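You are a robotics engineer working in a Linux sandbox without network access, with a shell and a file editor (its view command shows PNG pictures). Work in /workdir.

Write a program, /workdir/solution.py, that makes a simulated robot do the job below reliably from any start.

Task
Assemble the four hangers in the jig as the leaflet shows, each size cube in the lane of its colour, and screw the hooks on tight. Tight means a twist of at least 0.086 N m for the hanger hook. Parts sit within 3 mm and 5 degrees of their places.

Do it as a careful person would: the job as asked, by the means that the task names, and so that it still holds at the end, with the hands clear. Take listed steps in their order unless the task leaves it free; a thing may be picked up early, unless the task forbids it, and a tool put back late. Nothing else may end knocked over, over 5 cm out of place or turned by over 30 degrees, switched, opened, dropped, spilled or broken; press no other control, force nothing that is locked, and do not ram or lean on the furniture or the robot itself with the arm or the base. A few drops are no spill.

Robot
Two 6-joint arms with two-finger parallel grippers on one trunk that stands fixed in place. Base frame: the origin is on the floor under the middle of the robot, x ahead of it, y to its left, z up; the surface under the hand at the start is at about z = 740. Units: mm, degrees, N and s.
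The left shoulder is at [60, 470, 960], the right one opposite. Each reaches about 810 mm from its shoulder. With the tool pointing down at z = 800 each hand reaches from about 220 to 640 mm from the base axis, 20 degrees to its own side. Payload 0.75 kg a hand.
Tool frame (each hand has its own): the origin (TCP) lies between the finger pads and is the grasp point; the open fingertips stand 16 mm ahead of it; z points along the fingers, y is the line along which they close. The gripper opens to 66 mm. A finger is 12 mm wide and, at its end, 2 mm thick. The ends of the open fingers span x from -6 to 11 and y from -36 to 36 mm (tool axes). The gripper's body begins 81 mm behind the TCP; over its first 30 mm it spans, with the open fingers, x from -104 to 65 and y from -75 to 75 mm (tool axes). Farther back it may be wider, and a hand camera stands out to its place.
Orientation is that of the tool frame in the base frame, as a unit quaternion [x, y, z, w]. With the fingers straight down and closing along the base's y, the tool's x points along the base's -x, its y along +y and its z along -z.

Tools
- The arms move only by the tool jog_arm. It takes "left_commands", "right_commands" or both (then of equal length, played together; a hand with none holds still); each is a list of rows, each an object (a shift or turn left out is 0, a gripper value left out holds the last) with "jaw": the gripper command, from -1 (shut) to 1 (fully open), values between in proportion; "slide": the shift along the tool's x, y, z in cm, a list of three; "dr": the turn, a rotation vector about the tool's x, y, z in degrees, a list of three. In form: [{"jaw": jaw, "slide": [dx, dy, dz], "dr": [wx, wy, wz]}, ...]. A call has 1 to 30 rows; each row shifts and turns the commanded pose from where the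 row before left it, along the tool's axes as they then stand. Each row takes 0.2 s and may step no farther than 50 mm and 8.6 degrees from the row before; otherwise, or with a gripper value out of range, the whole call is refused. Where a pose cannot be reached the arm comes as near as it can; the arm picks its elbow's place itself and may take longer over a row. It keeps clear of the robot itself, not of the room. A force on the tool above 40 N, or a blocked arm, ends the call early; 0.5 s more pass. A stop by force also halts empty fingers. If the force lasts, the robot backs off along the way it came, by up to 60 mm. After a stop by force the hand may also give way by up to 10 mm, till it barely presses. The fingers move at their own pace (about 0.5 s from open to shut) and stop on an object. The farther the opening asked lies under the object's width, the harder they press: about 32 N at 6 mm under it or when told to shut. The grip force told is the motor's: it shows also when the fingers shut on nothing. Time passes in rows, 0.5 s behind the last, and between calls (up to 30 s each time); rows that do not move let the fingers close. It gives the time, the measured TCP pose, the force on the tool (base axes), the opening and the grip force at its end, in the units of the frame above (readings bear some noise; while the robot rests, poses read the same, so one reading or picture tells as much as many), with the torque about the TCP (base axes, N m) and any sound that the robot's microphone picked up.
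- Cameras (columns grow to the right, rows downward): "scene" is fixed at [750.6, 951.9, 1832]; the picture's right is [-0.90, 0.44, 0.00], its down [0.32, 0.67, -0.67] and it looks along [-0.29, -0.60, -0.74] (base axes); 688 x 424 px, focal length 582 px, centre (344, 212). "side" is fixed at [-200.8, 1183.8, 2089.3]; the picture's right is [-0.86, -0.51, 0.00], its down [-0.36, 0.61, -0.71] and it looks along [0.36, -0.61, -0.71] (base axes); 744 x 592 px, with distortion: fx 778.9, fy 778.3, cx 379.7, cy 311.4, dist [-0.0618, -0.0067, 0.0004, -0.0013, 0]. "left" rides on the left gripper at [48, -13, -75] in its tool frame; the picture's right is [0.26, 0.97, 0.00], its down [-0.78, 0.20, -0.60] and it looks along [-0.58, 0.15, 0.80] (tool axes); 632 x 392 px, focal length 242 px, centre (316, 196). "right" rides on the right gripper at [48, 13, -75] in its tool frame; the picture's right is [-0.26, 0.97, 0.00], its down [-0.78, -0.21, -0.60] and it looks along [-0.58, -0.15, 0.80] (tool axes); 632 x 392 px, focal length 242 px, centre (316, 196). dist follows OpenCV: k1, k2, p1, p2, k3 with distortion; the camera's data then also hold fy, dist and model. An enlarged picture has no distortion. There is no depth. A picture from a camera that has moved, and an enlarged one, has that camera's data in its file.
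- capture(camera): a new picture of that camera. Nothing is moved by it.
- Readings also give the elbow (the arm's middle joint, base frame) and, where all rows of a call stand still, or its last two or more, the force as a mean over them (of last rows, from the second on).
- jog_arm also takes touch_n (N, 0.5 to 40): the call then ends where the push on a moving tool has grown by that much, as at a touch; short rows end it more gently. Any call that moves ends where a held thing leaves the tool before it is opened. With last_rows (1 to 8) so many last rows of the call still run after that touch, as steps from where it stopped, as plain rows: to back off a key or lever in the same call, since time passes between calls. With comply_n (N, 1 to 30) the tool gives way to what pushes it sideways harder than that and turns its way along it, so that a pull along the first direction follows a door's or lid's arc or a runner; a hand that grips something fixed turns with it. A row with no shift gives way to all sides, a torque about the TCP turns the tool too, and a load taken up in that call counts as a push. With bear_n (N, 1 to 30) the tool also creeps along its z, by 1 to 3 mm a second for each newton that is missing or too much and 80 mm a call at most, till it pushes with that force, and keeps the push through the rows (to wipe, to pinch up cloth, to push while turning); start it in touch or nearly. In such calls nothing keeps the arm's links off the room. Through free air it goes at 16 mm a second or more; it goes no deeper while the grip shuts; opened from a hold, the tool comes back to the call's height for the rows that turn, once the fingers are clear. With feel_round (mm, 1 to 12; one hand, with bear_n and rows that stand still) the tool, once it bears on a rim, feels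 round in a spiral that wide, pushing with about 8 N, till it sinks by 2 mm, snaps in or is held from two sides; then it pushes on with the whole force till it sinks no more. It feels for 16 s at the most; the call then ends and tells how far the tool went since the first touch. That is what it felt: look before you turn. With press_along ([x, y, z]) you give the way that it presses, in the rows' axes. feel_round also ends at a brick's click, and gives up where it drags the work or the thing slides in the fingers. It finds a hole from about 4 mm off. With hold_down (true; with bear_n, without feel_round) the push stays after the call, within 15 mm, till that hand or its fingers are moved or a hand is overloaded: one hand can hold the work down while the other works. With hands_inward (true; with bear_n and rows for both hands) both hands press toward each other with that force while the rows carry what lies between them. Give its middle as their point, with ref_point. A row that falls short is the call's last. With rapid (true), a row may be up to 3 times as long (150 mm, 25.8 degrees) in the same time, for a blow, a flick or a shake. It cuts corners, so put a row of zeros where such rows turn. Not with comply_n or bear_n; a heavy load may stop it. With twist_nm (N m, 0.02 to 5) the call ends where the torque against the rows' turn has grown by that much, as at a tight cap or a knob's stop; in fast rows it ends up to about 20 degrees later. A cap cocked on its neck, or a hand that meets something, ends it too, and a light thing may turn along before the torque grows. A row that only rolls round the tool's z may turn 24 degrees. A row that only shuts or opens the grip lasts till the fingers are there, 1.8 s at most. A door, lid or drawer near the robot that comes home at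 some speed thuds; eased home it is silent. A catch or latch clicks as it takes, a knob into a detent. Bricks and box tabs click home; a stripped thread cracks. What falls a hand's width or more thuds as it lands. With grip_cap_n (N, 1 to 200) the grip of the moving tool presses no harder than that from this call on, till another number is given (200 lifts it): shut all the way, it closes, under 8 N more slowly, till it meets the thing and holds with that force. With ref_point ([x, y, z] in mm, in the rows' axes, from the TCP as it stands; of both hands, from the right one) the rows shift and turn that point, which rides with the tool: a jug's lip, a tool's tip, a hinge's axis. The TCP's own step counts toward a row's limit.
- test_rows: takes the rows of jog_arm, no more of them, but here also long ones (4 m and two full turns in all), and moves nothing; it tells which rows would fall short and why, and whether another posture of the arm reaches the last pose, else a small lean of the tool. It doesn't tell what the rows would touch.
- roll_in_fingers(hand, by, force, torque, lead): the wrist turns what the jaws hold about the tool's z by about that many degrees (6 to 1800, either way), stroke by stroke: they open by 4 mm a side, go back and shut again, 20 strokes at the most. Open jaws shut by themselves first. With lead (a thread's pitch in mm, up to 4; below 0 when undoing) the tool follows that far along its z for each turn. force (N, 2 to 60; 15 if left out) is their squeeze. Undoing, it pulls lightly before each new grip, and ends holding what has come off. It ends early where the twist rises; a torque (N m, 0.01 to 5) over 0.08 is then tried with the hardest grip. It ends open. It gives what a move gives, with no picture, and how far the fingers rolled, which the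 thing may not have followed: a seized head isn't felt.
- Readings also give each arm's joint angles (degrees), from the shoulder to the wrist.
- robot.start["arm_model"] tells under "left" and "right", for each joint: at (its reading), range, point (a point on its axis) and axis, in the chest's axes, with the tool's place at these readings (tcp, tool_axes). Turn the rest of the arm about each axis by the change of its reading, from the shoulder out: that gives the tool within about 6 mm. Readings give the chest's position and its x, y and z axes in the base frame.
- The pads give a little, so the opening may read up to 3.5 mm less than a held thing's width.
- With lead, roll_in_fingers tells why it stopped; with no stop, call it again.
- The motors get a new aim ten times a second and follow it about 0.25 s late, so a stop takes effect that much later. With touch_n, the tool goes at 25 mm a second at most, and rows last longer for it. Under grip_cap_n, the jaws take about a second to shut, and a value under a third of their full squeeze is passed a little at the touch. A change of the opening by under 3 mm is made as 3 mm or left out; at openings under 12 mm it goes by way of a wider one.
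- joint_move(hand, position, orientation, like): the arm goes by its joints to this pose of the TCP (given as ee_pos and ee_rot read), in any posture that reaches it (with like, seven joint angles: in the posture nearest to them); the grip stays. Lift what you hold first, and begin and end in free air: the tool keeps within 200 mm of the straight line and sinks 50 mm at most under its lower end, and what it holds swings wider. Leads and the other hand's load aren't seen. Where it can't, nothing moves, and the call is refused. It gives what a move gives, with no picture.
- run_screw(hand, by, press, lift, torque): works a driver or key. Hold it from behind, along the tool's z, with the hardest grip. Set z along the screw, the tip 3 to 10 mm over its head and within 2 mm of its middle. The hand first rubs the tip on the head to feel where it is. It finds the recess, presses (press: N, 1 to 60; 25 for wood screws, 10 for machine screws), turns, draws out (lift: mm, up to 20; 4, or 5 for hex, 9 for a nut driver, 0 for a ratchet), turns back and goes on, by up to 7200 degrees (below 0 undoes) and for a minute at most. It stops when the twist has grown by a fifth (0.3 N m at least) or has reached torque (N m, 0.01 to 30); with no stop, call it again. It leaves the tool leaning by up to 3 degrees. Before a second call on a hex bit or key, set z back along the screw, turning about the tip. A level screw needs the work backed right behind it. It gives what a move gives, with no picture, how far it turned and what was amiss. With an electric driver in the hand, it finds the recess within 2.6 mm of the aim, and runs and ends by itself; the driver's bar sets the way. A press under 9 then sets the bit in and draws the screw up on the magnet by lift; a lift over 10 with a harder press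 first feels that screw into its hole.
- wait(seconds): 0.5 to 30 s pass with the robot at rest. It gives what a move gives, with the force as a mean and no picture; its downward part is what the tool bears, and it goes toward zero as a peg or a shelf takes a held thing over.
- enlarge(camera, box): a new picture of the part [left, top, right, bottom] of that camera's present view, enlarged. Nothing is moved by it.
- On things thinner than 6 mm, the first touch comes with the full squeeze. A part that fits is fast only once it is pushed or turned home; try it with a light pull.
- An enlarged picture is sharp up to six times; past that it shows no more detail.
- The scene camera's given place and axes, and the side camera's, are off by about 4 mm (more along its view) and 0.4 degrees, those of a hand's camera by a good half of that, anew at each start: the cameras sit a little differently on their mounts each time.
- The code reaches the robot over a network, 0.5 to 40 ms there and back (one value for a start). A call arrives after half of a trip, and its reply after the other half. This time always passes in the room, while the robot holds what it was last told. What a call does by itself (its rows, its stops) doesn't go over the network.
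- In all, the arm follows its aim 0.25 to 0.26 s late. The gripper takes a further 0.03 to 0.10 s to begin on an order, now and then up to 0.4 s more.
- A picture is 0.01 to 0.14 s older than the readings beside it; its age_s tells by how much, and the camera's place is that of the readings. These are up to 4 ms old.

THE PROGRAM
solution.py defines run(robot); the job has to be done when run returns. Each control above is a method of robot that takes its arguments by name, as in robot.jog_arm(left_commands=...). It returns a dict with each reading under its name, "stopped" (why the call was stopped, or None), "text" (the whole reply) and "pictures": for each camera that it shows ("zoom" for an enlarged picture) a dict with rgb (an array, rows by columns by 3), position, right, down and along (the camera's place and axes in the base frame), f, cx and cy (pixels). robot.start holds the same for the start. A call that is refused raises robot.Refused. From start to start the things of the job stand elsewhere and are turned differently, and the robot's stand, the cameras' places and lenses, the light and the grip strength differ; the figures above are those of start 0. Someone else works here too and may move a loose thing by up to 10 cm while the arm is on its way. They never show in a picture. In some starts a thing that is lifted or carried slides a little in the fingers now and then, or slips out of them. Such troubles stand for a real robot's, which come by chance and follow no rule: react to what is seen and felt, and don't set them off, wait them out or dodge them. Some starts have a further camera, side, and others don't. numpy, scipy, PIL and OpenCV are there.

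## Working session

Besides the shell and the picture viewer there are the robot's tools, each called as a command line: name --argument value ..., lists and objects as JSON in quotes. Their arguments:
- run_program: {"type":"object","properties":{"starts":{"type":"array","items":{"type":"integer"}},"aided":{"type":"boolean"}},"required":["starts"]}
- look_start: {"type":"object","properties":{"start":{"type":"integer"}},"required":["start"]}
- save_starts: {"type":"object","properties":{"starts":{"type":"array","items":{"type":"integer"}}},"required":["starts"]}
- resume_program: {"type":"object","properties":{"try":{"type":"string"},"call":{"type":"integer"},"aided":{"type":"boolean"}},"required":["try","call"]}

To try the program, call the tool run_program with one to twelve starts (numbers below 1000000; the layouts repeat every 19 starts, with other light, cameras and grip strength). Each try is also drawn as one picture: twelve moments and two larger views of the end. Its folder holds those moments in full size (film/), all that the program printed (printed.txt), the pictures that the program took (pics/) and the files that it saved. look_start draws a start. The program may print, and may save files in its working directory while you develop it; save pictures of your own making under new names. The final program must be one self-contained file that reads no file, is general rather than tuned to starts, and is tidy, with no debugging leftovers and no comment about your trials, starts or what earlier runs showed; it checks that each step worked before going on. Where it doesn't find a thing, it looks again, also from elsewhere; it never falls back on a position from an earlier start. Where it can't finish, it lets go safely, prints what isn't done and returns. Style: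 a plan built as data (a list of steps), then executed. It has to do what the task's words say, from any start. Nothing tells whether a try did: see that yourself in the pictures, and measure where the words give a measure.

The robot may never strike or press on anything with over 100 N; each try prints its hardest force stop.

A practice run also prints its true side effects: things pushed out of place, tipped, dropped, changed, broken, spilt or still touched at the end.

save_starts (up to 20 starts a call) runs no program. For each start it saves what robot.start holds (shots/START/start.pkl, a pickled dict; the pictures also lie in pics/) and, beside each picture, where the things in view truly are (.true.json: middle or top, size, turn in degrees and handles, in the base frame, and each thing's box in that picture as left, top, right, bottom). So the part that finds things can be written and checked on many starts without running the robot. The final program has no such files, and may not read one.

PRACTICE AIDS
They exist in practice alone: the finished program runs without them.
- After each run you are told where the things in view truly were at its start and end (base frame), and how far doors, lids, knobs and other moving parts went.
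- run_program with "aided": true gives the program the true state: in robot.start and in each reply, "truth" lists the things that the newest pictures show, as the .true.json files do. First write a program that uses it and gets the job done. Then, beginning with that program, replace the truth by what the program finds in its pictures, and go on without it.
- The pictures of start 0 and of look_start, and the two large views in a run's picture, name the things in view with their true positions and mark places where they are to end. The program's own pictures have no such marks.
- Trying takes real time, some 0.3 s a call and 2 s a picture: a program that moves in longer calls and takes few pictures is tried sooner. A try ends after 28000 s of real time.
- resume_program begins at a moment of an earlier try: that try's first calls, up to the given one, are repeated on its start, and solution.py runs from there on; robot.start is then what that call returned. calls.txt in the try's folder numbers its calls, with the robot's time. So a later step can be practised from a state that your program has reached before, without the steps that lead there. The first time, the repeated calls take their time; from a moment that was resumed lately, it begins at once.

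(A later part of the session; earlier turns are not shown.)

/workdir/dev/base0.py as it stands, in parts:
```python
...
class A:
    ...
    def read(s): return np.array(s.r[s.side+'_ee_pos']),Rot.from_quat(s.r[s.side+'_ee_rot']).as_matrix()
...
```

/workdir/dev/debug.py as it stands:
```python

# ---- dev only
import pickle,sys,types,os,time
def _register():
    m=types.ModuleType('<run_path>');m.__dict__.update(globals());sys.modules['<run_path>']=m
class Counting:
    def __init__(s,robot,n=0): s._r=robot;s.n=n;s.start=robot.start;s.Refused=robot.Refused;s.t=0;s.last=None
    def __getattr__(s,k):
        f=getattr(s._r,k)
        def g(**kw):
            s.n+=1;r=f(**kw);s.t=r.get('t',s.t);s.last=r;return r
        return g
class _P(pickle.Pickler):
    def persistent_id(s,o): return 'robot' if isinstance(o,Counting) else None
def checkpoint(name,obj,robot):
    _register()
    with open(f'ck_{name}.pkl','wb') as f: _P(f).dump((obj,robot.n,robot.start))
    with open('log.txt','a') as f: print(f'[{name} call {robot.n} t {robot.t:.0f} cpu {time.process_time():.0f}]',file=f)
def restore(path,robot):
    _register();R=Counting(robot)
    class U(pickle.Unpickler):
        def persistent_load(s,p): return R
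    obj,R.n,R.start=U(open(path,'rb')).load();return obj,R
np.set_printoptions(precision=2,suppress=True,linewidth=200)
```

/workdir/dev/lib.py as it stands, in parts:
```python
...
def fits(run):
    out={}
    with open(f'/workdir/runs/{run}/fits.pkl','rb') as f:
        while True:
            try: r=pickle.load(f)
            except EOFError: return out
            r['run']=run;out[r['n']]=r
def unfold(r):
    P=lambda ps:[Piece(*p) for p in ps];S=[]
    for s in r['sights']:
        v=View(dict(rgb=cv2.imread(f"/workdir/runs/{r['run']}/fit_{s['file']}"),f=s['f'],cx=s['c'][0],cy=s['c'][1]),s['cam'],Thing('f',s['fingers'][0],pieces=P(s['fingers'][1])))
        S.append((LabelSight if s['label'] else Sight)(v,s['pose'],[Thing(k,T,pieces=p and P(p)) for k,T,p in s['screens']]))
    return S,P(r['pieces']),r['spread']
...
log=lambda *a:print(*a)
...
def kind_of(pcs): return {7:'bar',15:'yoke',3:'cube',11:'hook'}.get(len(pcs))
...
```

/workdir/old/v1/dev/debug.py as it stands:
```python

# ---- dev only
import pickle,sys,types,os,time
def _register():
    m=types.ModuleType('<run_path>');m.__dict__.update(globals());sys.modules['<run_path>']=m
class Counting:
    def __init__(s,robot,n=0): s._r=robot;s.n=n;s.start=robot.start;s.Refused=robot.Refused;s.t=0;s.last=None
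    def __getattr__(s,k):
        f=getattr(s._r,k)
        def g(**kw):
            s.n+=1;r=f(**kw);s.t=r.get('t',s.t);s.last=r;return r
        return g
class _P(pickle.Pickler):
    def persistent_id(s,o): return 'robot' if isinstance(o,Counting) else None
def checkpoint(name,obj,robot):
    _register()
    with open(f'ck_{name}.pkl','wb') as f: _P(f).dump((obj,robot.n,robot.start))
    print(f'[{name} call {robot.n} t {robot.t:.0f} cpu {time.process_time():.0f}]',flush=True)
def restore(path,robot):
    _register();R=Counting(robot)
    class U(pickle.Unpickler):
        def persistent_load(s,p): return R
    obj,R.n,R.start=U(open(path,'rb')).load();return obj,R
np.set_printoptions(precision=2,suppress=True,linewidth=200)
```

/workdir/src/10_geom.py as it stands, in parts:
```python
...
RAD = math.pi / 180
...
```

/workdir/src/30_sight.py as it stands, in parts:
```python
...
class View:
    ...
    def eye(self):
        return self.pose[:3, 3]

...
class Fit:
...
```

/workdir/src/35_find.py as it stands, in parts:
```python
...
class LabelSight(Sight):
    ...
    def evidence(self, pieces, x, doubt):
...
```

```bash
cd /workdir; cat > /tmp/tr.py <<'E'
def track2(sights, pieces, spread, tries=48, swell=0.5):
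    spread = np.array(spread) * [1, 1, 1, RAD, RAD, RAD]
    n=len(sights)
    prior, doubt, x = np.diag(np.r_[spread, [swell]*n] ** -2.0), np.diag(spread ** 2), np.zeros(6+n)
    draws = np.random.default_rng(0).normal(size=(tries, 6))
    draws[0] = 0
    for shrink, count in ((0.09, tries), (0.1, tries // 3), (1, 1)):
        ev=[sight.evidence(pieces, x[:6], doubt) for sight in sights]
        J, found, strengths, sharp = map(np.concatenate, zip(*ev))
        if len(J) < 8:
            return Fit(np.zeros(6), np.zeros((6, 6)), 0, len(J), -math.inf)
        xs = x + np.pad(draws[:count] @ np.linalg.cholesky(doubt).T,((0,0),(0,n)))
        wide = np.sqrt(((J @ doubt) * J).sum(1))
        J=np.c_[J,np.repeat(np.eye(n),[len(e[0]) for e in ev],axis=0)]
        products = (J[:, :, None] * J[:, None]).reshape(len(J), -1)
        for share in np.r_[0.4 * 0.75 ** np.arange(9), 0, 0, 0]:
            scale = np.hypot(sharp, share * wide)
            near = strengths * np.exp(-0.5 * ((found - (xs @ J.T)[..., None]) / scale[:, None]) ** 2)
            total = near.sum(2) + 0.12
            trust = near / (total * 4 * scale ** 2)[..., None]
            weights = (trust.sum(2) @ products).reshape(-1, 6+n, 6+n)
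            xs = np.linalg.solve(weights + prior, ((trust * found).sum(2) @ J)[..., None])[..., 0]
        scores = np.log(total).sum(1) - 2 * ((xs @ prior) * xs).sum(1)
        best = np.argmax(scores)
        x, doubt = xs[best], doubt * shrink
    f=Fit(x[:6], weights[best], float((1 - 0.12 / total[best]).sum()), len(J), scores[best] / len(J));f.b=x[6:];return f
E
cat > /tmp/d.py <<'E'
exec(open('/workdir/dev/lib.py').read());exec(open('/tmp/tr.py').read())
for run in ['029_start0','029_start2','029_start3','029_start5','029_start9','031_start9','029_start13']:
    F=fits(run)
    for n,r in F.items():
        if r['who']=='measure' and kind_of(r['pieces'])=='bar' and r['spread'][2]==1.5 and abs(r['sights'][0]['pose'][2,3]-766)<3:
            S,pcs,sp=unfold(r);sp=(3,3,3,.5,.5,2);o=f'{run[:3]}_{run[9:]} {n:3d}'
            for sw in (.001,.5,2):
                f=track2(S,pcs,sp,swell=sw);o+=f' | {f.nudge[0]:4.1f} {f.nudge[1]:4.1f} {f.nudge[2]:4.1f} {f.share:.2f}'
            print(o,f.b)
E
python3 /tmp/d.py
```

```text
029_0  72 |  0.9 -0.9  0.1 0.76 |  1.0 -1.1 -0.0 0.76 |  1.0 -1.1 -0.1 0.76 [0.16 0.18]
029_0  84 |  0.6 -0.1 -0.9 0.73 |  0.8 -0.5 -1.3 0.73 |  0.8 -0.5 -1.4 0.72 [0.22 0.16]
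029_0  96 |  1.0 -0.9  0.3 0.74 |  0.6  0.0  2.5 0.75 |  0.5  0.2  2.9 0.75 [-0.37 -0.18]
029_0 108 |  1.6 -1.5 -1.4 0.77 |  1.6 -1.5 -1.4 0.77 |  1.6 -1.5 -1.4 0.77 [-0.01  0.15]
029_2  69 |  0.2 -0.7 -0.9 0.75 |  0.2 -0.7 -1.0 0.74 | -0.2 -0.9 -0.6 0.73 [-1.72 -0.11]
029_2  81 |  0.5 -1.4 -0.7 0.74 |  1.0 -1.9 -1.8 0.75 |  1.0 -1.9 -1.8 0.74 [0.21 0.48]
029_2  93 |  0.3 -1.1 -1.7 0.75 |  0.7 -1.3 -2.4 0.75 |  0.8 -1.3 -2.4 0.75 [0.28 0.33]
029_2 105 | -0.5  0.2 -0.3 0.77 | -0.2 -0.1 -1.3 0.77 | -0.2 -0.1 -1.3 0.77 [0.27 0.4 ]
029_3  78 |  0.3 -0.2 -0.4 0.75 |  0.4 -0.3 -0.5 0.75 |  0.4 -0.3 -0.5 0.75 [0.13 0.03]
029_3  90 |  0.7 -0.3 -1.1 0.75 |  1.2 -1.1 -2.4 0.76 |  1.2 -1.1 -2.5 0.76 [0.24 0.18]
029_3 102 |  1.2 -1.7 -1.9 0.78 |  1.3 -1.9 -2.4 0.77 |  1.3 -1.9 -2.4 0.77 [0.02 0.26]
029_3 114 |  0.2 -0.7 -1.6 0.79 |  0.3 -0.8 -2.1 0.78 |  0.4 -0.8 -2.3 0.78 [0.05 0.21]
029_5  69 | -0.4 -0.8  0.1 0.70 | -0.5 -0.6  0.4 0.69 | -0.5 -0.7  0.4 0.69 [-0.05  0.03]
029_5  81 |  1.4 -1.3 -1.4 0.78 |  1.7 -1.4 -1.9 0.77 |  1.7 -1.4 -1.9 0.77 [0.12 0.15]
029_5  93 | -0.8  0.6  1.9 0.81 | -1.5  0.5  3.4 0.81 | -2.2  0.4  4.7 0.81 [-0.4  -0.05]
029_5 105 | -0.0 -0.2 -1.1 0.81 |  0.0 -0.3 -1.5 0.81 |  0.0 -0.3 -1.6 0.81 [0.04 0.26]
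029_9  76 | -0.1  1.0  0.1 0.67 |  0.1  0.6 -0.2 0.69 |  0.1  0.6 -0.2 0.69 [-0.01  0.65]
031_9  16 |  1.3  3.0  1.5 0.66 |  1.4  2.7  1.2 0.67 |  1.4  2.7  1.2 0.67 [0.07 0.46]
031_9  77 | -1.0 -1.3  2.0 0.63 |  0.6 -3.9 -3.1 0.66 |  0.7 -3.9 -3.3 0.65 [0.93 0.77]
031_9  93 |  0.3 -0.8  3.7 0.65 |  0.2 -0.4  4.4 0.65 |  0.1  0.0  4.8 0.64 [-0.22  0.15]
029_13  85 |  1.8 -1.5 -0.4 0.76 |  1.9 -1.6 -0.8 0.76 |  2.0 -1.6 -0.9 0.76 [0.04 0.35]
029_13  97 |  0.9  0.1 -1.5 0.66 |  0.9  0.2 -1.5 0.68 |  0.9  0.2 -1.4 0.67 [-0.6   0.28]
029_13 109 |  1.3 -1.3 -2.3 0.71 |  2.1 -2.9 -3.7 0.73 |  2.0 -2.9 -3.6 0.73 [-0.87  0.14]
029_13 121 |  0.8 -0.4 -1.3 0.69 |  1.1 -1.4 -2.8 0.70 |  1.1 -1.4 -2.7 0.70 [0.43 0.32]
029_13 133 |  0.6  0.6  0.0 0.72 |  0.5  1.0  0.8 0.73 |  0.5  1.1  0.9 0.72 [-0.12  0.07]
```

```bash
cd /workdir; ls; wc -l src/*.py dev/*.py; cat mk.sh p.sh
```

```text
__pycache__
dev
dump.py
mk.sh
mont.py
old
p.sh
pics
runs
shots
solution.py
src
start0
   141 src/10_geom.py
   175 src/15_shapes.py
   187 src/20_arm.py
   232 src/30_sight.py
   161 src/35_find.py
    54 src/40_calib.py
   124 src/50_cell.py
   155 src/60_plan.py
   252 src/65_eyes.py
   281 src/70_hands.py
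   107 src/80_job.py
    38 dev/aid.py
    83 dev/aided.py
    71 dev/arm1.py
    41 dev/base0.py
    19 dev/cam0.py
    24 dev/debug.py
    30 dev/full.py
    28 dev/kin0.py
   117 dev/lib.py
    19 dev/plot.py
    79 dev/pnp0.py
     5 dev/probe1.py
    11 dev/probe10.py
    74 dev/probe2.py
    39 dev/probe3.py
    22 dev/probe4.py
    17 dev/probe5.py
    31 dev/probe6.py
     9 dev/probe7.py
     4 dev/probe8.py
    15 dev/probe9.py
  2645 total
#!/bin/bash
# mk.sh probe [checkpoint-file] [last step]
cd /workdir; (cat src/*.py dev/debug.py dev/aid.py; echo "RESUME='${2:+/workdir/runs/$2}';STOP='$3'"; cat dev/$1.py) > solution.py; python3 -m py_compile solution.py
#!/bin/bash
# p.sh RUN [grep-v pattern]
f=/workdir/runs/$1/log.txt; [ -f $f ] || f=/workdir/runs/$1/printed.txt
sed 's/  */ /g;s/np.float64//g;s/\[ /[/g' $f | grep -v -E "${2:-XXXX}" | cut -c1-150
```

```bash
cd /workdir; cat src/70_hands.py
```

```text
# ---------------------------------------------------------------- handling

FORK, TIGHT = 5.0, 0.27         # the jaws' opening on a hook's wire; the twist to which hooks are done up


class Hands:
    """Takes, sets down and screws on parts."""

    def __init__(self, cell, eyes):
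        self.cell, self.eyes = cell, eyes

    def come_to(self, arm, T, opening, hover):
        self.cell.make_room(arm)
        arm.jaws(opening)
        self.cell.travel(arm, arm.posture(backed(T, hover)))

    def close_in(self, arm, T):
        arm.glide(backed(T, 12), learn=0.5)
        arm.settle(T, 0.7, TIP)

    def withdraw(self, arm, distance):
        arm.glide(backed(arm.tcp, distance), rest=1)

    def let_go(self, arm, opening, hover):
        arm.glide(arm.tcp)
        arm.jaws(opening)
        arm.load = None
        self.withdraw(arm, hover)

    def take(self, leg, part):
        """Takes the part and lifts it, if it still is where and how the leg expects it."""
        arm, how = leg.arm, HANDLING[part.kind]
        part.pose = leg.start
        self.come_to(arm, part.pose @ leg.grip, how.opening, how.hover)
        for doubt in (3, 1.2):
            turn = doubt * (0.5 if part.kind in ('bar', 'yoke') else 1.5)
            if not self.eyes.measure(arm, part, (doubt, doubt, 0.7, 0.2, 0.2, turn)):
                self.withdraw(arm, 30)
                self.eyes.lose(part)
                raise Trouble(f'the {part.kind} was not where it had been')
            if gap(part.pose, leg.start)[1] > 45 * RAD:
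                raise Trouble(f'the {part.kind} lies another way up')
            T = part.pose @ leg.grip
            if doubt > 2:
                arm.glide(backed(T, 14), learn=0.5, rest=1)
        arm.settle(T, 1.0, TIP)
        arm.jaws(0)
        if abs(arm.opening - how.width + 1) > 2.2:
            found = arm.opening
            self.let_go(arm, how.opening, how.hover)
            raise Trouble(f'the jaws shut to {found:.0f} mm, not on the {part.kind}')
        arm.load = part
        arm.grasp = arm.hold = shifted(inv(leg.grip), arm.tcp[:3, :3].T @ (T[:3, 3] - arm.tcp[:3, 3]) * (1, 0, 1))
        arm.glide(raised(arm.tcp, LIFT), rest=1)
        if self.check(arm) > how.slide or arm.opening < how.width - 3.2:
            raise Trouble(f'the {part.kind} has slid in the fingers')

    def check(self, arm):
        """Makes sure of the held part. Tells how far it has slid in the fingers."""
        part = arm.load
        if arm.opening < 1.2:
            part.pose, arm.load = arm.tcp @ arm.hold, None
            self.withdraw(arm, 30)
            self.eyes.lose(part)
            raise Trouble(f'the {part.kind} slipped out of the fingers')
        self.eyes.check_hold(arm)
        return math.dist(apply(inv(arm.grasp), PADS), apply(inv(arm.hold), PADS))

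    def miss(self, arm, goal):
        """Where the held part's leading point is, from where it is at the goal."""
        lead = HANDLING[arm.load.kind].lead
        return apply(arm.tcp @ arm.hold, lead) - apply(goal, lead)

    def lower(self, arm, goal, height):
        """Aims the held part that far above the goal; tells how far above it the part has got."""
        arm.glide(raised(goal, height) @ inv(arm.hold), step=6)
        return self.miss(arm, goal)[2]

    def touch(self, arm, goal, spot, depth):
        """Brings the held part down at a spot, to that depth below its entry at most. Tells where it has got to."""
        how, trial = HANDLING[arm.load.kind], shifted(goal, spot)
        arm.settle(raised(trial, how.entry + 3.5) @ inv(arm.hold), how.play, apply(arm.hold, how.lead))
        self.lower(arm, trial, how.entry - depth)
        reached = self.miss(arm, goal) - how.entry * UP
        log('   peck', spot[:2], reached, arm.force)
        return reached

    def thread(self, arm, goal):
        """Feels the held part onto a stud or into a slot, by light touches at the likeliest spots. Gives the goal as felt.

        A hook drops by little, so the height of the stud's tip is felt first, with a touch beside its middle."""
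        how = HANDLING[arm.load.kind]
        ahead = unit((goal[:3, 3] - (arm.tcp @ arm.lens)[:3, 3]) * (1, 1, 0))
        spots = area((-4, -4), (4.1, 4.1), 0.25)
        prior = (1 + (spots @ ahead / 1.3) ** 2 + (spots @ np.cross(UP, ahead) / 0.9) ** 2) ** -2

        def fitting(offsets):
            return np.exp(-(np.linalg.norm(offsets[..., :2], axis=-1) / how.play) ** 4)

        touches, rim, chances = [], -1.2, fitting(spots[:, None] - spots)
        if arm.load.kind == 'hook':
            touches.append(self.touch(arm, goal, 2.8 * self.cell.jig.pose[:3, 1], 3))
            rim = touches[0][2]
        while len(touches) < 16:
            if touches:
                arm.glide(raised(arm.tcp, rim + 4.5 - touches[-1][2]))
            odds = prior * np.prod([0.1 + fitting(spots - old) if old[2] < rim - 1.9 else 1 - 0.8 * fitting(spots - old)
                                    for old in touches], axis=0)
            touches.append(self.touch(arm, goal, spots[np.argmax(chances @ odds)], 4.7 - rim))
            if touches[-1][2] < rim - 1.9:
                return shifted(goal, touches[-1] * (1, 1, 0) + (arm.load.kind == 'hook') * rim * UP)
            rim = max(rim, touches[-1][2])
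        raise Trouble(f'the {arm.load.kind} does not go on')

    def slot(self, arm, goal):
        """Dips a bar's far end into its slot and runs it up to the end wall, so that the near end clears the other wall."""
        far = np.sign((goal[:3, 3] - (arm.tcp @ arm.lens)[:3, 3]) @ goal[:3, 1])
        dipped = goal @ pose(rot_x(-3.7 * far * RAD), (0, -4.5 * far, 0))
        felt = self.thread(arm, dipped)[:3, 3] - dipped[:3, 3]
        goal = shifted(goal, goal[:3, 0] * (felt @ goal[:3, 0]))
        for along, slant, height in ((-4.5, 3.7, 20), (3, 3.7, 20), (3, 0, 11)):
            self.lower(arm, goal @ pose(rot_x(-slant * far * RAD), (0, along * far, 0)), height)
            log('   slot', self.miss(arm, goal), arm.force)
        return goal

    def press_home(self, arm, goal):
        """Lowers the held part till it is felt to rest at the goal, and works it free where it catches."""
        kind, height = arm.load.kind, self.miss(arm, goal)[2]
        for wiggle in [np.zeros(6)] + HANDLING[kind].wiggles:
            while True:
                before, target = height, max(height - 12, min(height - 4, -3))
                height = self.lower(arm, nudged(goal, wiggle), target)
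                if height < 12 or height > target + 3:
                    log('   down', round(target, 1), self.miss(arm, goal), arm.force)
                if height < -7:
                    raise Trouble(f'there is nothing under the {kind}')
                if target + 1.8 < height < 1.5:
                    return
                if before - height < 2:
                    break
            self.check(arm)
            height = self.miss(arm, goal)[2]
            if height < 2.6:
                return
            log('   STUCK', kind, height)
            height = self.lower(arm, goal, height + 4)
        raise Trouble(f'the {kind} stops short of its place')

    def put(self, arm, goal, seat):
        """Sets the held part down at the goal: on the seat, which is the jig or a bar's stud, or on a bare top."""
        part, how = arm.load, HANDLING[arm.load.kind]
        entry = how.entry if seat else LIFT - HEADROOM
        if np.linalg.norm(self.miss(arm, goal)[:2]) > 20:
            self.cell.travel(arm, arm.posture(raised(goal, entry + HEADROOM) @ inv(arm.hold)))
            self.check(arm)
        if seat:
            goal = shifted(goal, self.eyes.measure_lane(arm) if seat.kind == 'jig' else self.eyes.measure_stud(arm, seat))
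            arm.glide(raised(goal, entry + 8) @ inv(arm.hold), learn=0.5, rest=1)
            self.check(arm)
            goal = self.slot(arm, goal) if seat.kind == 'jig' else raised(self.thread(arm, goal), THREAD * (part.kind == 'hook'))
        else:
            arm.settle(raised(goal, np.clip(self.miss(arm, goal)[2], 5, 18)) @ inv(arm.hold))
        self.press_home(arm, goal)
        part.pose = goal
        self.let_go(arm, how.opening, how.hover)

    def put_back(self, arm):
        """Sets the held part down where it was taken from; a hook beside its peg."""
        part = arm.load
        if np.linalg.norm(self.miss(arm, part.pose)[:2]) > 20:
            clear = FLOOR_Z + HEADROOM + (BLOCK_TOP if part.kind == 'bar' else STUD_TOP)
            arm.glide(raised(arm.tcp, max(clear - apply(arm.tcp @ arm.hold, HANDLING[part.kind].lead)[2], 0)))
        goal = part.pose
        if part.kind == 'hook':
            room = self.cell.scenery(part)
            arm.glide(raised(arm.tcp, max(LIFT - self.miss(arm, goal)[2], 0)))
            goal = max((shifted(goal, step) for step in ring(17, 0, 12)),
                       key=lambda T: room.clearance(arm.points(raised(T, 20) @ inv(arm.hold), 28)))
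        self.put(arm, goal, None)

    def draw_in(self, cube):
        """Pinches a cube that no square grip reaches, and sets it down in a handier spot nearby."""
        room = self.cell.scenery(cube)

        def cost(arm, T):
            reach = reach_cost(arm, T, backed(T, 50), raised(T, LIFT))
            return reach + (reach < math.inf and squeeze_cost(room, T, 32, 50))

        arm, T = min(product(self.cell.arms, [grip(cube.place, hand_axes(heading, tilt), 3) for heading in degrees(0, 350, 10)
                                              for tilt in degrees(0, 60, 7.5)]), key=lambda way: cost(*way))
        spots = self.cell.ground(cube.place + np.r_[ring(45, 0, 12), ring(75, 0, 16)]) + 8 * UP
        ways = [spot - cube.place for spot in spots if room.clearance(spot + ring(24, -3)) > 4.5]
        way = min(ways, key=lambda way: cost(arm, shifted(T, way)), default=None)
        if way is None or cost(arm, T) + cost(arm, shifted(T, way)) == math.inf:
            raise Trouble('the cube is out of reach')
        self.come_to(arm, T, 32, 50)
        before = cube.place.copy()
        if self.eyes.measure(arm, cube, (3, 3, 0.7, 0.2, 0.2, 5)):
            T = shifted(T, cube.place - before)
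            self.close_in(arm, T)
            arm.jaws(0)
            for step in (LIFT * UP, way + LIFT * UP, way + 5 * UP, way):
                arm.glide(shifted(T, step))
            self.let_go(arm, 32, 50)
            cube.pose = shifted(cube.pose, way)
        self.eyes.lose(cube)

    def swing_jig(self, arm, pivot, angle):
        """Slides the jig round a pivot, holding it by the end that is nearer to the arm."""
        jig = self.cell.jig
        end = np.sign(apply(inv(jig.pose), arm.shoulder)[1])
        goal = turned_about(jig.pose, pivot, angle)
        grips = [grip((x, 119 * end, 16), hand_axes(h, t), 4) for x in (-70, 0, 70) for h in (0, math.pi) for t in degrees(0, 40, 10)]
        room = self.cell.scenery(jig)
        G = min(grips, key=lambda G: abs(G[0, 3]) / 100 + sum(reach_cost(arm, T @ G, backed(T @ G, 50))
                                                              + squeeze_cost(room, T @ G, 46, 50) for T in (jig.pose, goal)))
        self.come_to(arm, jig.pose @ G, 46, 50)
        self.close_in(arm, jig.pose @ G)
        arm.jaws(0)
        log('   jig grip', arm.opening)
        start = arm.tcp
        arm.follow([arm.posture(turned_about(start, pivot, share * angle)) for share in eased(12)], rest=2)
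        log('   jig drag', arm.force, arm.moment, gap(arm.tcp, turned_about(start, pivot, angle)))
        moved = arm.tcp @ inv(start) @ jig.pose
        jig.pose = flat_pose((*moved[:2, 3], FLOOR_Z), yaw_of(moved))
        self.let_go(arm, 46, 50)

    def roll(self, arm, angle, **options):
        """Rolls the last joint alone. Tells whether it got there unhindered."""
        count = math.ceil(abs(angle) / (20 * RAD))
        return arm.spin([angle / count] * count, **options)

    def screw(self, arm, hook):
        """Spins the hook down, half a turn at a stroke, with the fingers as a fork on its loop, and pulls it tight."""
        top = apply(hook.pose, (0, 0, LOOP_TOP - 1))
        cost, heading, tilt = fork_stance(arm, top, self.cell.scenery(hook))
        if cost == math.inf:
            raise Trouble('there is no room to turn the hook')
        wire = hand_axes(heading, tilt).T @ hook.pose[:3, 0]
        roll = wrap(math.atan2(wire[1], wire[0]), math.pi)
        log('   fork', round(cost, 2), round(heading / RAD), round(tilt / RAD), round(roll / RAD))
        self.come_to(arm, fork_pose(top, heading, tilt, roll), 40, 35)
        log('   hook there', self.eyes.measure(arm, hook, (1, 1, 0.7, 1.5, 1.5, 4)))
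        turned, twist = 0.0, 0.0
        for stroke in range(17):
            if stroke % 4 == 0:
                sunk = min(turned / (2 * math.pi) * PITCH + 0.6, THREAD)
                arm.settle(fork_pose(apply(hook.pose, (0, 0, LOOP_TOP - sunk)), heading, tilt, roll), 1.0, TIP)
            arm.jaws(FORK)
            start = arm.q[5]
            free = self.roll(arm, math.pi / 2 - roll, twist_nm=0.12)
            twist = arm.twist
            if not free or stroke > 12:
                log('   stroke', stroke, free, round(arm.q[5] / RAD), round(twist, 2), arm.opening, arm.force)
            if not free or twist > 0.12:
                twist = self.tighten(arm)
            roll += (arm.q[5] - start) * arm.sense
            turned += (arm.q[5] - start) * arm.sense
            arm.jaws(66)
            if twist > TIGHT:
                break
            if roll > math.pi / 2 - 0.1:
                self.roll(arm, -math.pi)
                roll -= math.pi
        across = arm.tcp[:3, 1]
        hook.pose = flat_pose(hook.place - THREAD * UP, math.atan2(-across[0], across[1]))
        self.withdraw(arm, 35)
        log('   turns', turned / 2 / math.pi, 'twist', twist)
        if twist <= TIGHT:
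            raise Trouble('the hook does not get tight')

    def tighten(self, arm):
        """Turns on in small steps for as long as the twist keeps rising. Gives the twist that was reached."""
        for step in range(7):
            arm.spin([7 * RAD, 0, 0])
            log('     tighten', round(arm.q[5] / RAD), round(arm.twist, 2), arm.opening)
            if arm.twist > TIGHT or step > 2 and arm.twist < 0.1:
                break
        return arm.twist
```

```bash
cd /workdir; cat src/80_job.py; cat dev/full.py dev/debug.py dev/aid.py
```

```text
# ---------------------------------------------------------------- the job

class Job:
    """The steps that the plan is made of."""

    HEIGHTS = {'bar': 0, 'yoke': BAR_TOP, 'cube': YOKE_TOP + 8, 'hook': CUBE_TOP}

    def __init__(self, robot):
        self.cell = Cell(robot)
        self.eyes = Eyes(self.cell)
        self.hands = Hands(self.cell, self.eyes)
        self.hangers = {colour: {} for colour in COLOURS}       # the parts that are in place, by kind

    def lane(self, colour):
        return self.cell.jig.pose @ pose(p=(LANES[colour], 0, 0))

    def far_first(self, arm):
        return sorted(COLOURS, key=lambda colour: -np.linalg.norm(self.lane(colour)[:3, 3] - arm.shoulder))

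    def loose(self, kind, colour):
        fitted = [part for hanger in self.hangers.values() for part in hanger.values()]
        return [thing for thing in self.cell.things
                if thing.kind == kind and thing not in fitted and (kind != 'cube' or thing.colour == colour)]

    def bring_jig_in_reach(self):
        arm, jig = self.cell.right, self.cell.jig
        pivot = apply(jig.pose, (0, -77 * np.sign(apply(inv(jig.pose), arm.shoulder)[1]), 0))
        costs = {angle: far_lane_cost(arm, turned_about(jig.pose, pivot, angle)) + abs(angle) / (12 * RAD) + 0.8 * (angle != 0)
                 for angle in np.array([0, -8, 8, -12, 12, -16, 16, -19, 19]) * RAD}
        angle = min(costs, key=costs.get)
        log('jig costs', np.array(list(costs.values())))
        if angle:
            self.hands.swing_jig(arm, pivot, angle)
            self.eyes.measure_jig(arm)

    def stops(self, part, colour):
        """Places where the part can be set down on its way, to be taken anew."""
        cell = self.cell
        if part.kind == 'bar':
            return [self.lane(other) for other in COLOURS if other != colour and not self.hangers[other]]
        if part.kind != 'cube':
            return []
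        room = cell.scenery(part)
        spots = [apply(cell.bench.pose, (x, y, (TRAY_Z if x > -212 else TABLE_Z) + 8))
                 for x in (-238, -185, -145, -50, 30) for y in range(-420, 100, 40)]
        spots = [p for p in spots if room.clearance(p + np.r_[ring(8, -3), ring(17, -3)]) > 4.5]
        shared = sorted(spots, key=lambda p: max(np.linalg.norm(p - arm.shoulder) for arm in cell.arms) + 0.5 * abs(p[0] - 380))
        handy = sorted(spots, key=lambda p: np.linalg.norm(p[:2] - cell.left.shoulder[:2] - (380, -230)))
        turns = [rot_z(a) for a in degrees(0, 75, 15)]
        if part.pose[2, 2] < 0.5:
            turns += [rot_z(a) @ rot_x(90 * RAD) for a in degrees(0, 330, 30)]
        return [pose(R, p) for p in shared[:5:2] + handy[:1] for R in turns]

    def choose(self, kind, colour, goals):
        """The part that is easiest to bring to a goal, and its first leg, if there is one."""
        cell = self.cell
        if not self.loose(kind, colour):
            self.eyes.seek(kind, colour, apply(cell.bench.pose, (-160, 0 if kind in ('bar', 'cube') else -606, TRAY_Z)))
        parts = self.loose(kind, colour)
        for part in parts:
            part.pose = cell.rested(part)
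        options = [(part, first_leg(cell, part, goals)) for part in parts]
        if not any(leg and leg.cost < 4 for _, leg in options):
            options = [(part, first_leg(cell, part, goals, self.stops(part, colour))) for part in parts]
        return min(options, key=lambda option: option[1].cost if option[1] else math.inf)

    def fit(self, kind, colour):
        """Brings a part of that kind to its place on the hanger in the lane of that colour."""
        hanger = self.hangers[colour]
        seat = hanger.get('bar', self.cell.jig)
        place = flat_pose((seat.pose if hanger else self.lane(colour))[:3, 3] + self.HEIGHTS[kind] * UP, yaw_of(self.cell.jig.pose))
        goals = [place @ A for A in (spins(24) if kind == 'hook' else HANDLING[kind].alike)]
        for _ in range(4):
            part, leg = self.choose(kind, colour, goals)
            if not leg and kind == 'cube':
                log('   DRAW IN', part.place)
                self.hands.draw_in(part)
                continue
            if not leg:
                break
            log(f'{kind} {colour}: {leg.arm.side} from {leg.start[:3, 3]} to {leg.goal[:3, 3]} tilt',
                round(math.acos(-(leg.start @ leg.grip)[2, 2]) / RAD), round(math.acos(-(leg.goal @ leg.grip)[2, 2]) / RAD), 'cost', round(leg.cost, 2))
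            self.hands.take(leg, part)
            self.hands.put(leg.arm, leg.goal, seat if leg.last or kind == 'bar' else None)
            if not self.eyes.measure(leg.arm, part, (1.5, 1.5, 1.5, 1.5, 1.5, 2)):
                log('   NOT THERE')
            if leg.last:
                part.pose = flat_pose(part.place * (1, 1, 0) + FLOOR_Z * UP if kind == 'bar' else raised(place, THREAD * (kind == 'hook'))[:3, 3],
                                      yaw_of(part.pose if kind == 'hook' else leg.goal))
                hanger[kind] = part
                return
        raise Trouble(f'no grip takes the {kind} to its place')

    def tighten(self, colour):
        self.hands.screw(self.cell.right, self.hangers[colour]['hook'])

    def free_hands(self):
        """After trouble, sets back what is still held."""
        for arm in self.cell.arms:
            if arm.load:
                self.hands.put_back(arm)

    def park(self):
        for arm in self.cell.arms:
            self.cell.park(arm)
def steps(job):
    C=job.cell
    yield 'calibrate',C.calibrate
    yield 'survey',job.eyes.survey
    yield 'jig',job.bring_jig_in_reach
    for kind,arm in(('bar',C.left),('yoke',C.right),('cube',C.left),('hook',C.right)):
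        for colour in job.far_first(arm):
            yield f'{kind}_{colour}',lambda:job.fit(kind,colour)
            if kind=='hook': yield f'screw_{colour}',lambda:job.tighten(colour)
    yield 'park',job.park
def run(robot):
    if RESUME:
        (job,done),robot=restore(RESUME,robot);ROBOT[0]=robot
    else: robot=ROBOT[0]=Counting(robot);job=Job(robot);done=[]
    failed=set()
    for name,act in steps(job):
        if name in done or name.split('_')[-1] in failed: continue
        for attempt in range(4):
            try: job.free_hands();act();break
            except Trouble as e:
                log('TROUBLE',name,e);scene(robot,min(job.cell.arms,key=lambda A:A.tcp[2,3]).tcp[:3,3]-30*UP,3)
                checkpoint(f'{name}_t{attempt}',(job,done),robot)
        else:
            print('FAILED',name);failed.add(name.split('_')[-1])
            if '_' not in name or any(A.load for A in job.cell.arms): return
            continue
        done.append(name);checkpoint(name,(job,done),robot)
        if name==STOP: return
    scene(robot,job.cell.jig.place+60*UP,4)
    print('END t',robot.t,'failed',failed)

# ---- dev only
import pickle,sys,types,os,time
def _register():
    m=types.ModuleType('<run_path>');m.__dict__.update(globals());sys.modules['<run_path>']=m
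class Counting:
    def __init__(s,robot,n=0): s._r=robot;s.n=n;s.start=robot.start;s.Refused=robot.Refused;s.t=0;s.last=None
    def __getattr__(s,k):
        f=getattr(s._r,k)
        def g(**kw):
            s.n+=1;r=f(**kw);s.t=r.get('t',s.t);s.last=r;return r
        return g
class _P(pickle.Pickler):
    def persistent_id(s,o): return 'robot' if isinstance(o,Counting) else None
def checkpoint(name,obj,robot):
    _register()
    with open(f'ck_{name}.pkl','wb') as f: _P(f).dump((obj,robot.n,robot.start))
    with open('log.txt','a') as f: print(f'[{name} call {robot.n} t {robot.t:.0f} cpu {time.process_time():.0f}]',file=f)
def restore(path,robot):
    _register();R=Counting(robot)
    class U(pickle.Unpickler):
        def persistent_load(s,p): return R
    obj,R.n,R.start=U(open(path,'rb')).load();return obj,R
np.set_printoptions(precision=2,suppress=True,linewidth=200)

ROBOT=[None];NFIT=[0]
def log(*a):
    head=f'{ROBOT[0].t:5.0f} {ROBOT[0].n:4d} f{NFIT[0]}'
    with open('log.txt','a') as f: print(head,*a,file=f)
    if any(w in str(a[0]) for w in('TROUBLE','STUCK','DRAW','NOT')): print(head,*a,flush=True)
def scene(robot,P,k=6,cam='scene'):
    c=robot.start['pictures'].get(cam)
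    if c is None: return
    X=np.array(P)-c['position'];u=c['cx']+c['f']*(X@c['right'])/(X@c['along']);w=c['cy']+c['f']*(X@c['down'])/(X@c['along'])
    H,W=c['rgb'].shape[:2]
    try: robot.enlarge(camera=cam,box=[u-W/2/k,w-H/2/k,u+W/2/k,w+H/2/k])
    except Exception as e: print(e)
_track=track
def track(sights,pieces,spread,tries=48):
    f=_track(sights,pieces,spread,tries);NFIT[0]+=1
    def png(v):
        if not hasattr(v,'file'): v.file=f'v{NFIT[0]}_{id(v)%100000}.png';cv2.imwrite('fit_'+v.file,v.rgb.astype(np.uint8),[cv2.IMWRITE_PNG_COMPRESSION,1])
        return v.file
    P=lambda ps:[(p.corners,p.radius,p.paint) for p in ps]
    rec=dict(n=NFIT[0],who=sys._getframe(1).f_code.co_name,pieces=P(pieces),spread=spread,nudge=f.nudge,share=f.share,call=ROBOT[0].n,
        sights=[dict(file=png(s.view),f=s.view.f,c=s.view.centre+.5,cam=s.view.pose,fingers=(s.view.fingers.pose,P(s.view.fingers.pieces)),pose=s.pose.copy(),label=type(s)!=Sight,
                     screens=[(t.kind,t.pose.copy(),None if t.pieces is SHAPES.get(t.kind) else P(t.pieces)) for t in s.screens]) for s in sights])
    with open('fits.pkl','ab') as o: pickle.dump(rec,o)
    return f
_play=Arm.play
def _logged(s,rows,**o):
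    t=ROBOT[0].t
    try: _play(s,rows,**o)
    finally:
        with open('moves.txt','a') as f: print(f'{ROBOT[0].n:4d} {s.side[0]} {sys._getframe(2).f_code.co_name[:7]:7s} n{len(rows):2d} dt{ROBOT[0].t-t:4.1f} q',(s.q/RAD).round(1),'miss',((s.q-s.wish)/RAD).round(2),'mm',(s.tcp[:3,3]-s.tool(s.wish)[:3,3]).round(1),'F',s.force,file=f)
Arm.play=_logged
_lookd=look
def look(arm,target=None,span=None):
    v=_lookd(arm,target,span)
    if sys._getframe(1).f_code.co_name=='scout':
        with open('scouts.pkl','ab') as o: pickle.dump(dict(call=ROBOT[0].n,rgb=v.rgb.astype(np.uint8),f=v.f,c=v.centre+.5,pose=v.pose,tcp=arm.tcp,opening=arm.opening),o)
    return v
```

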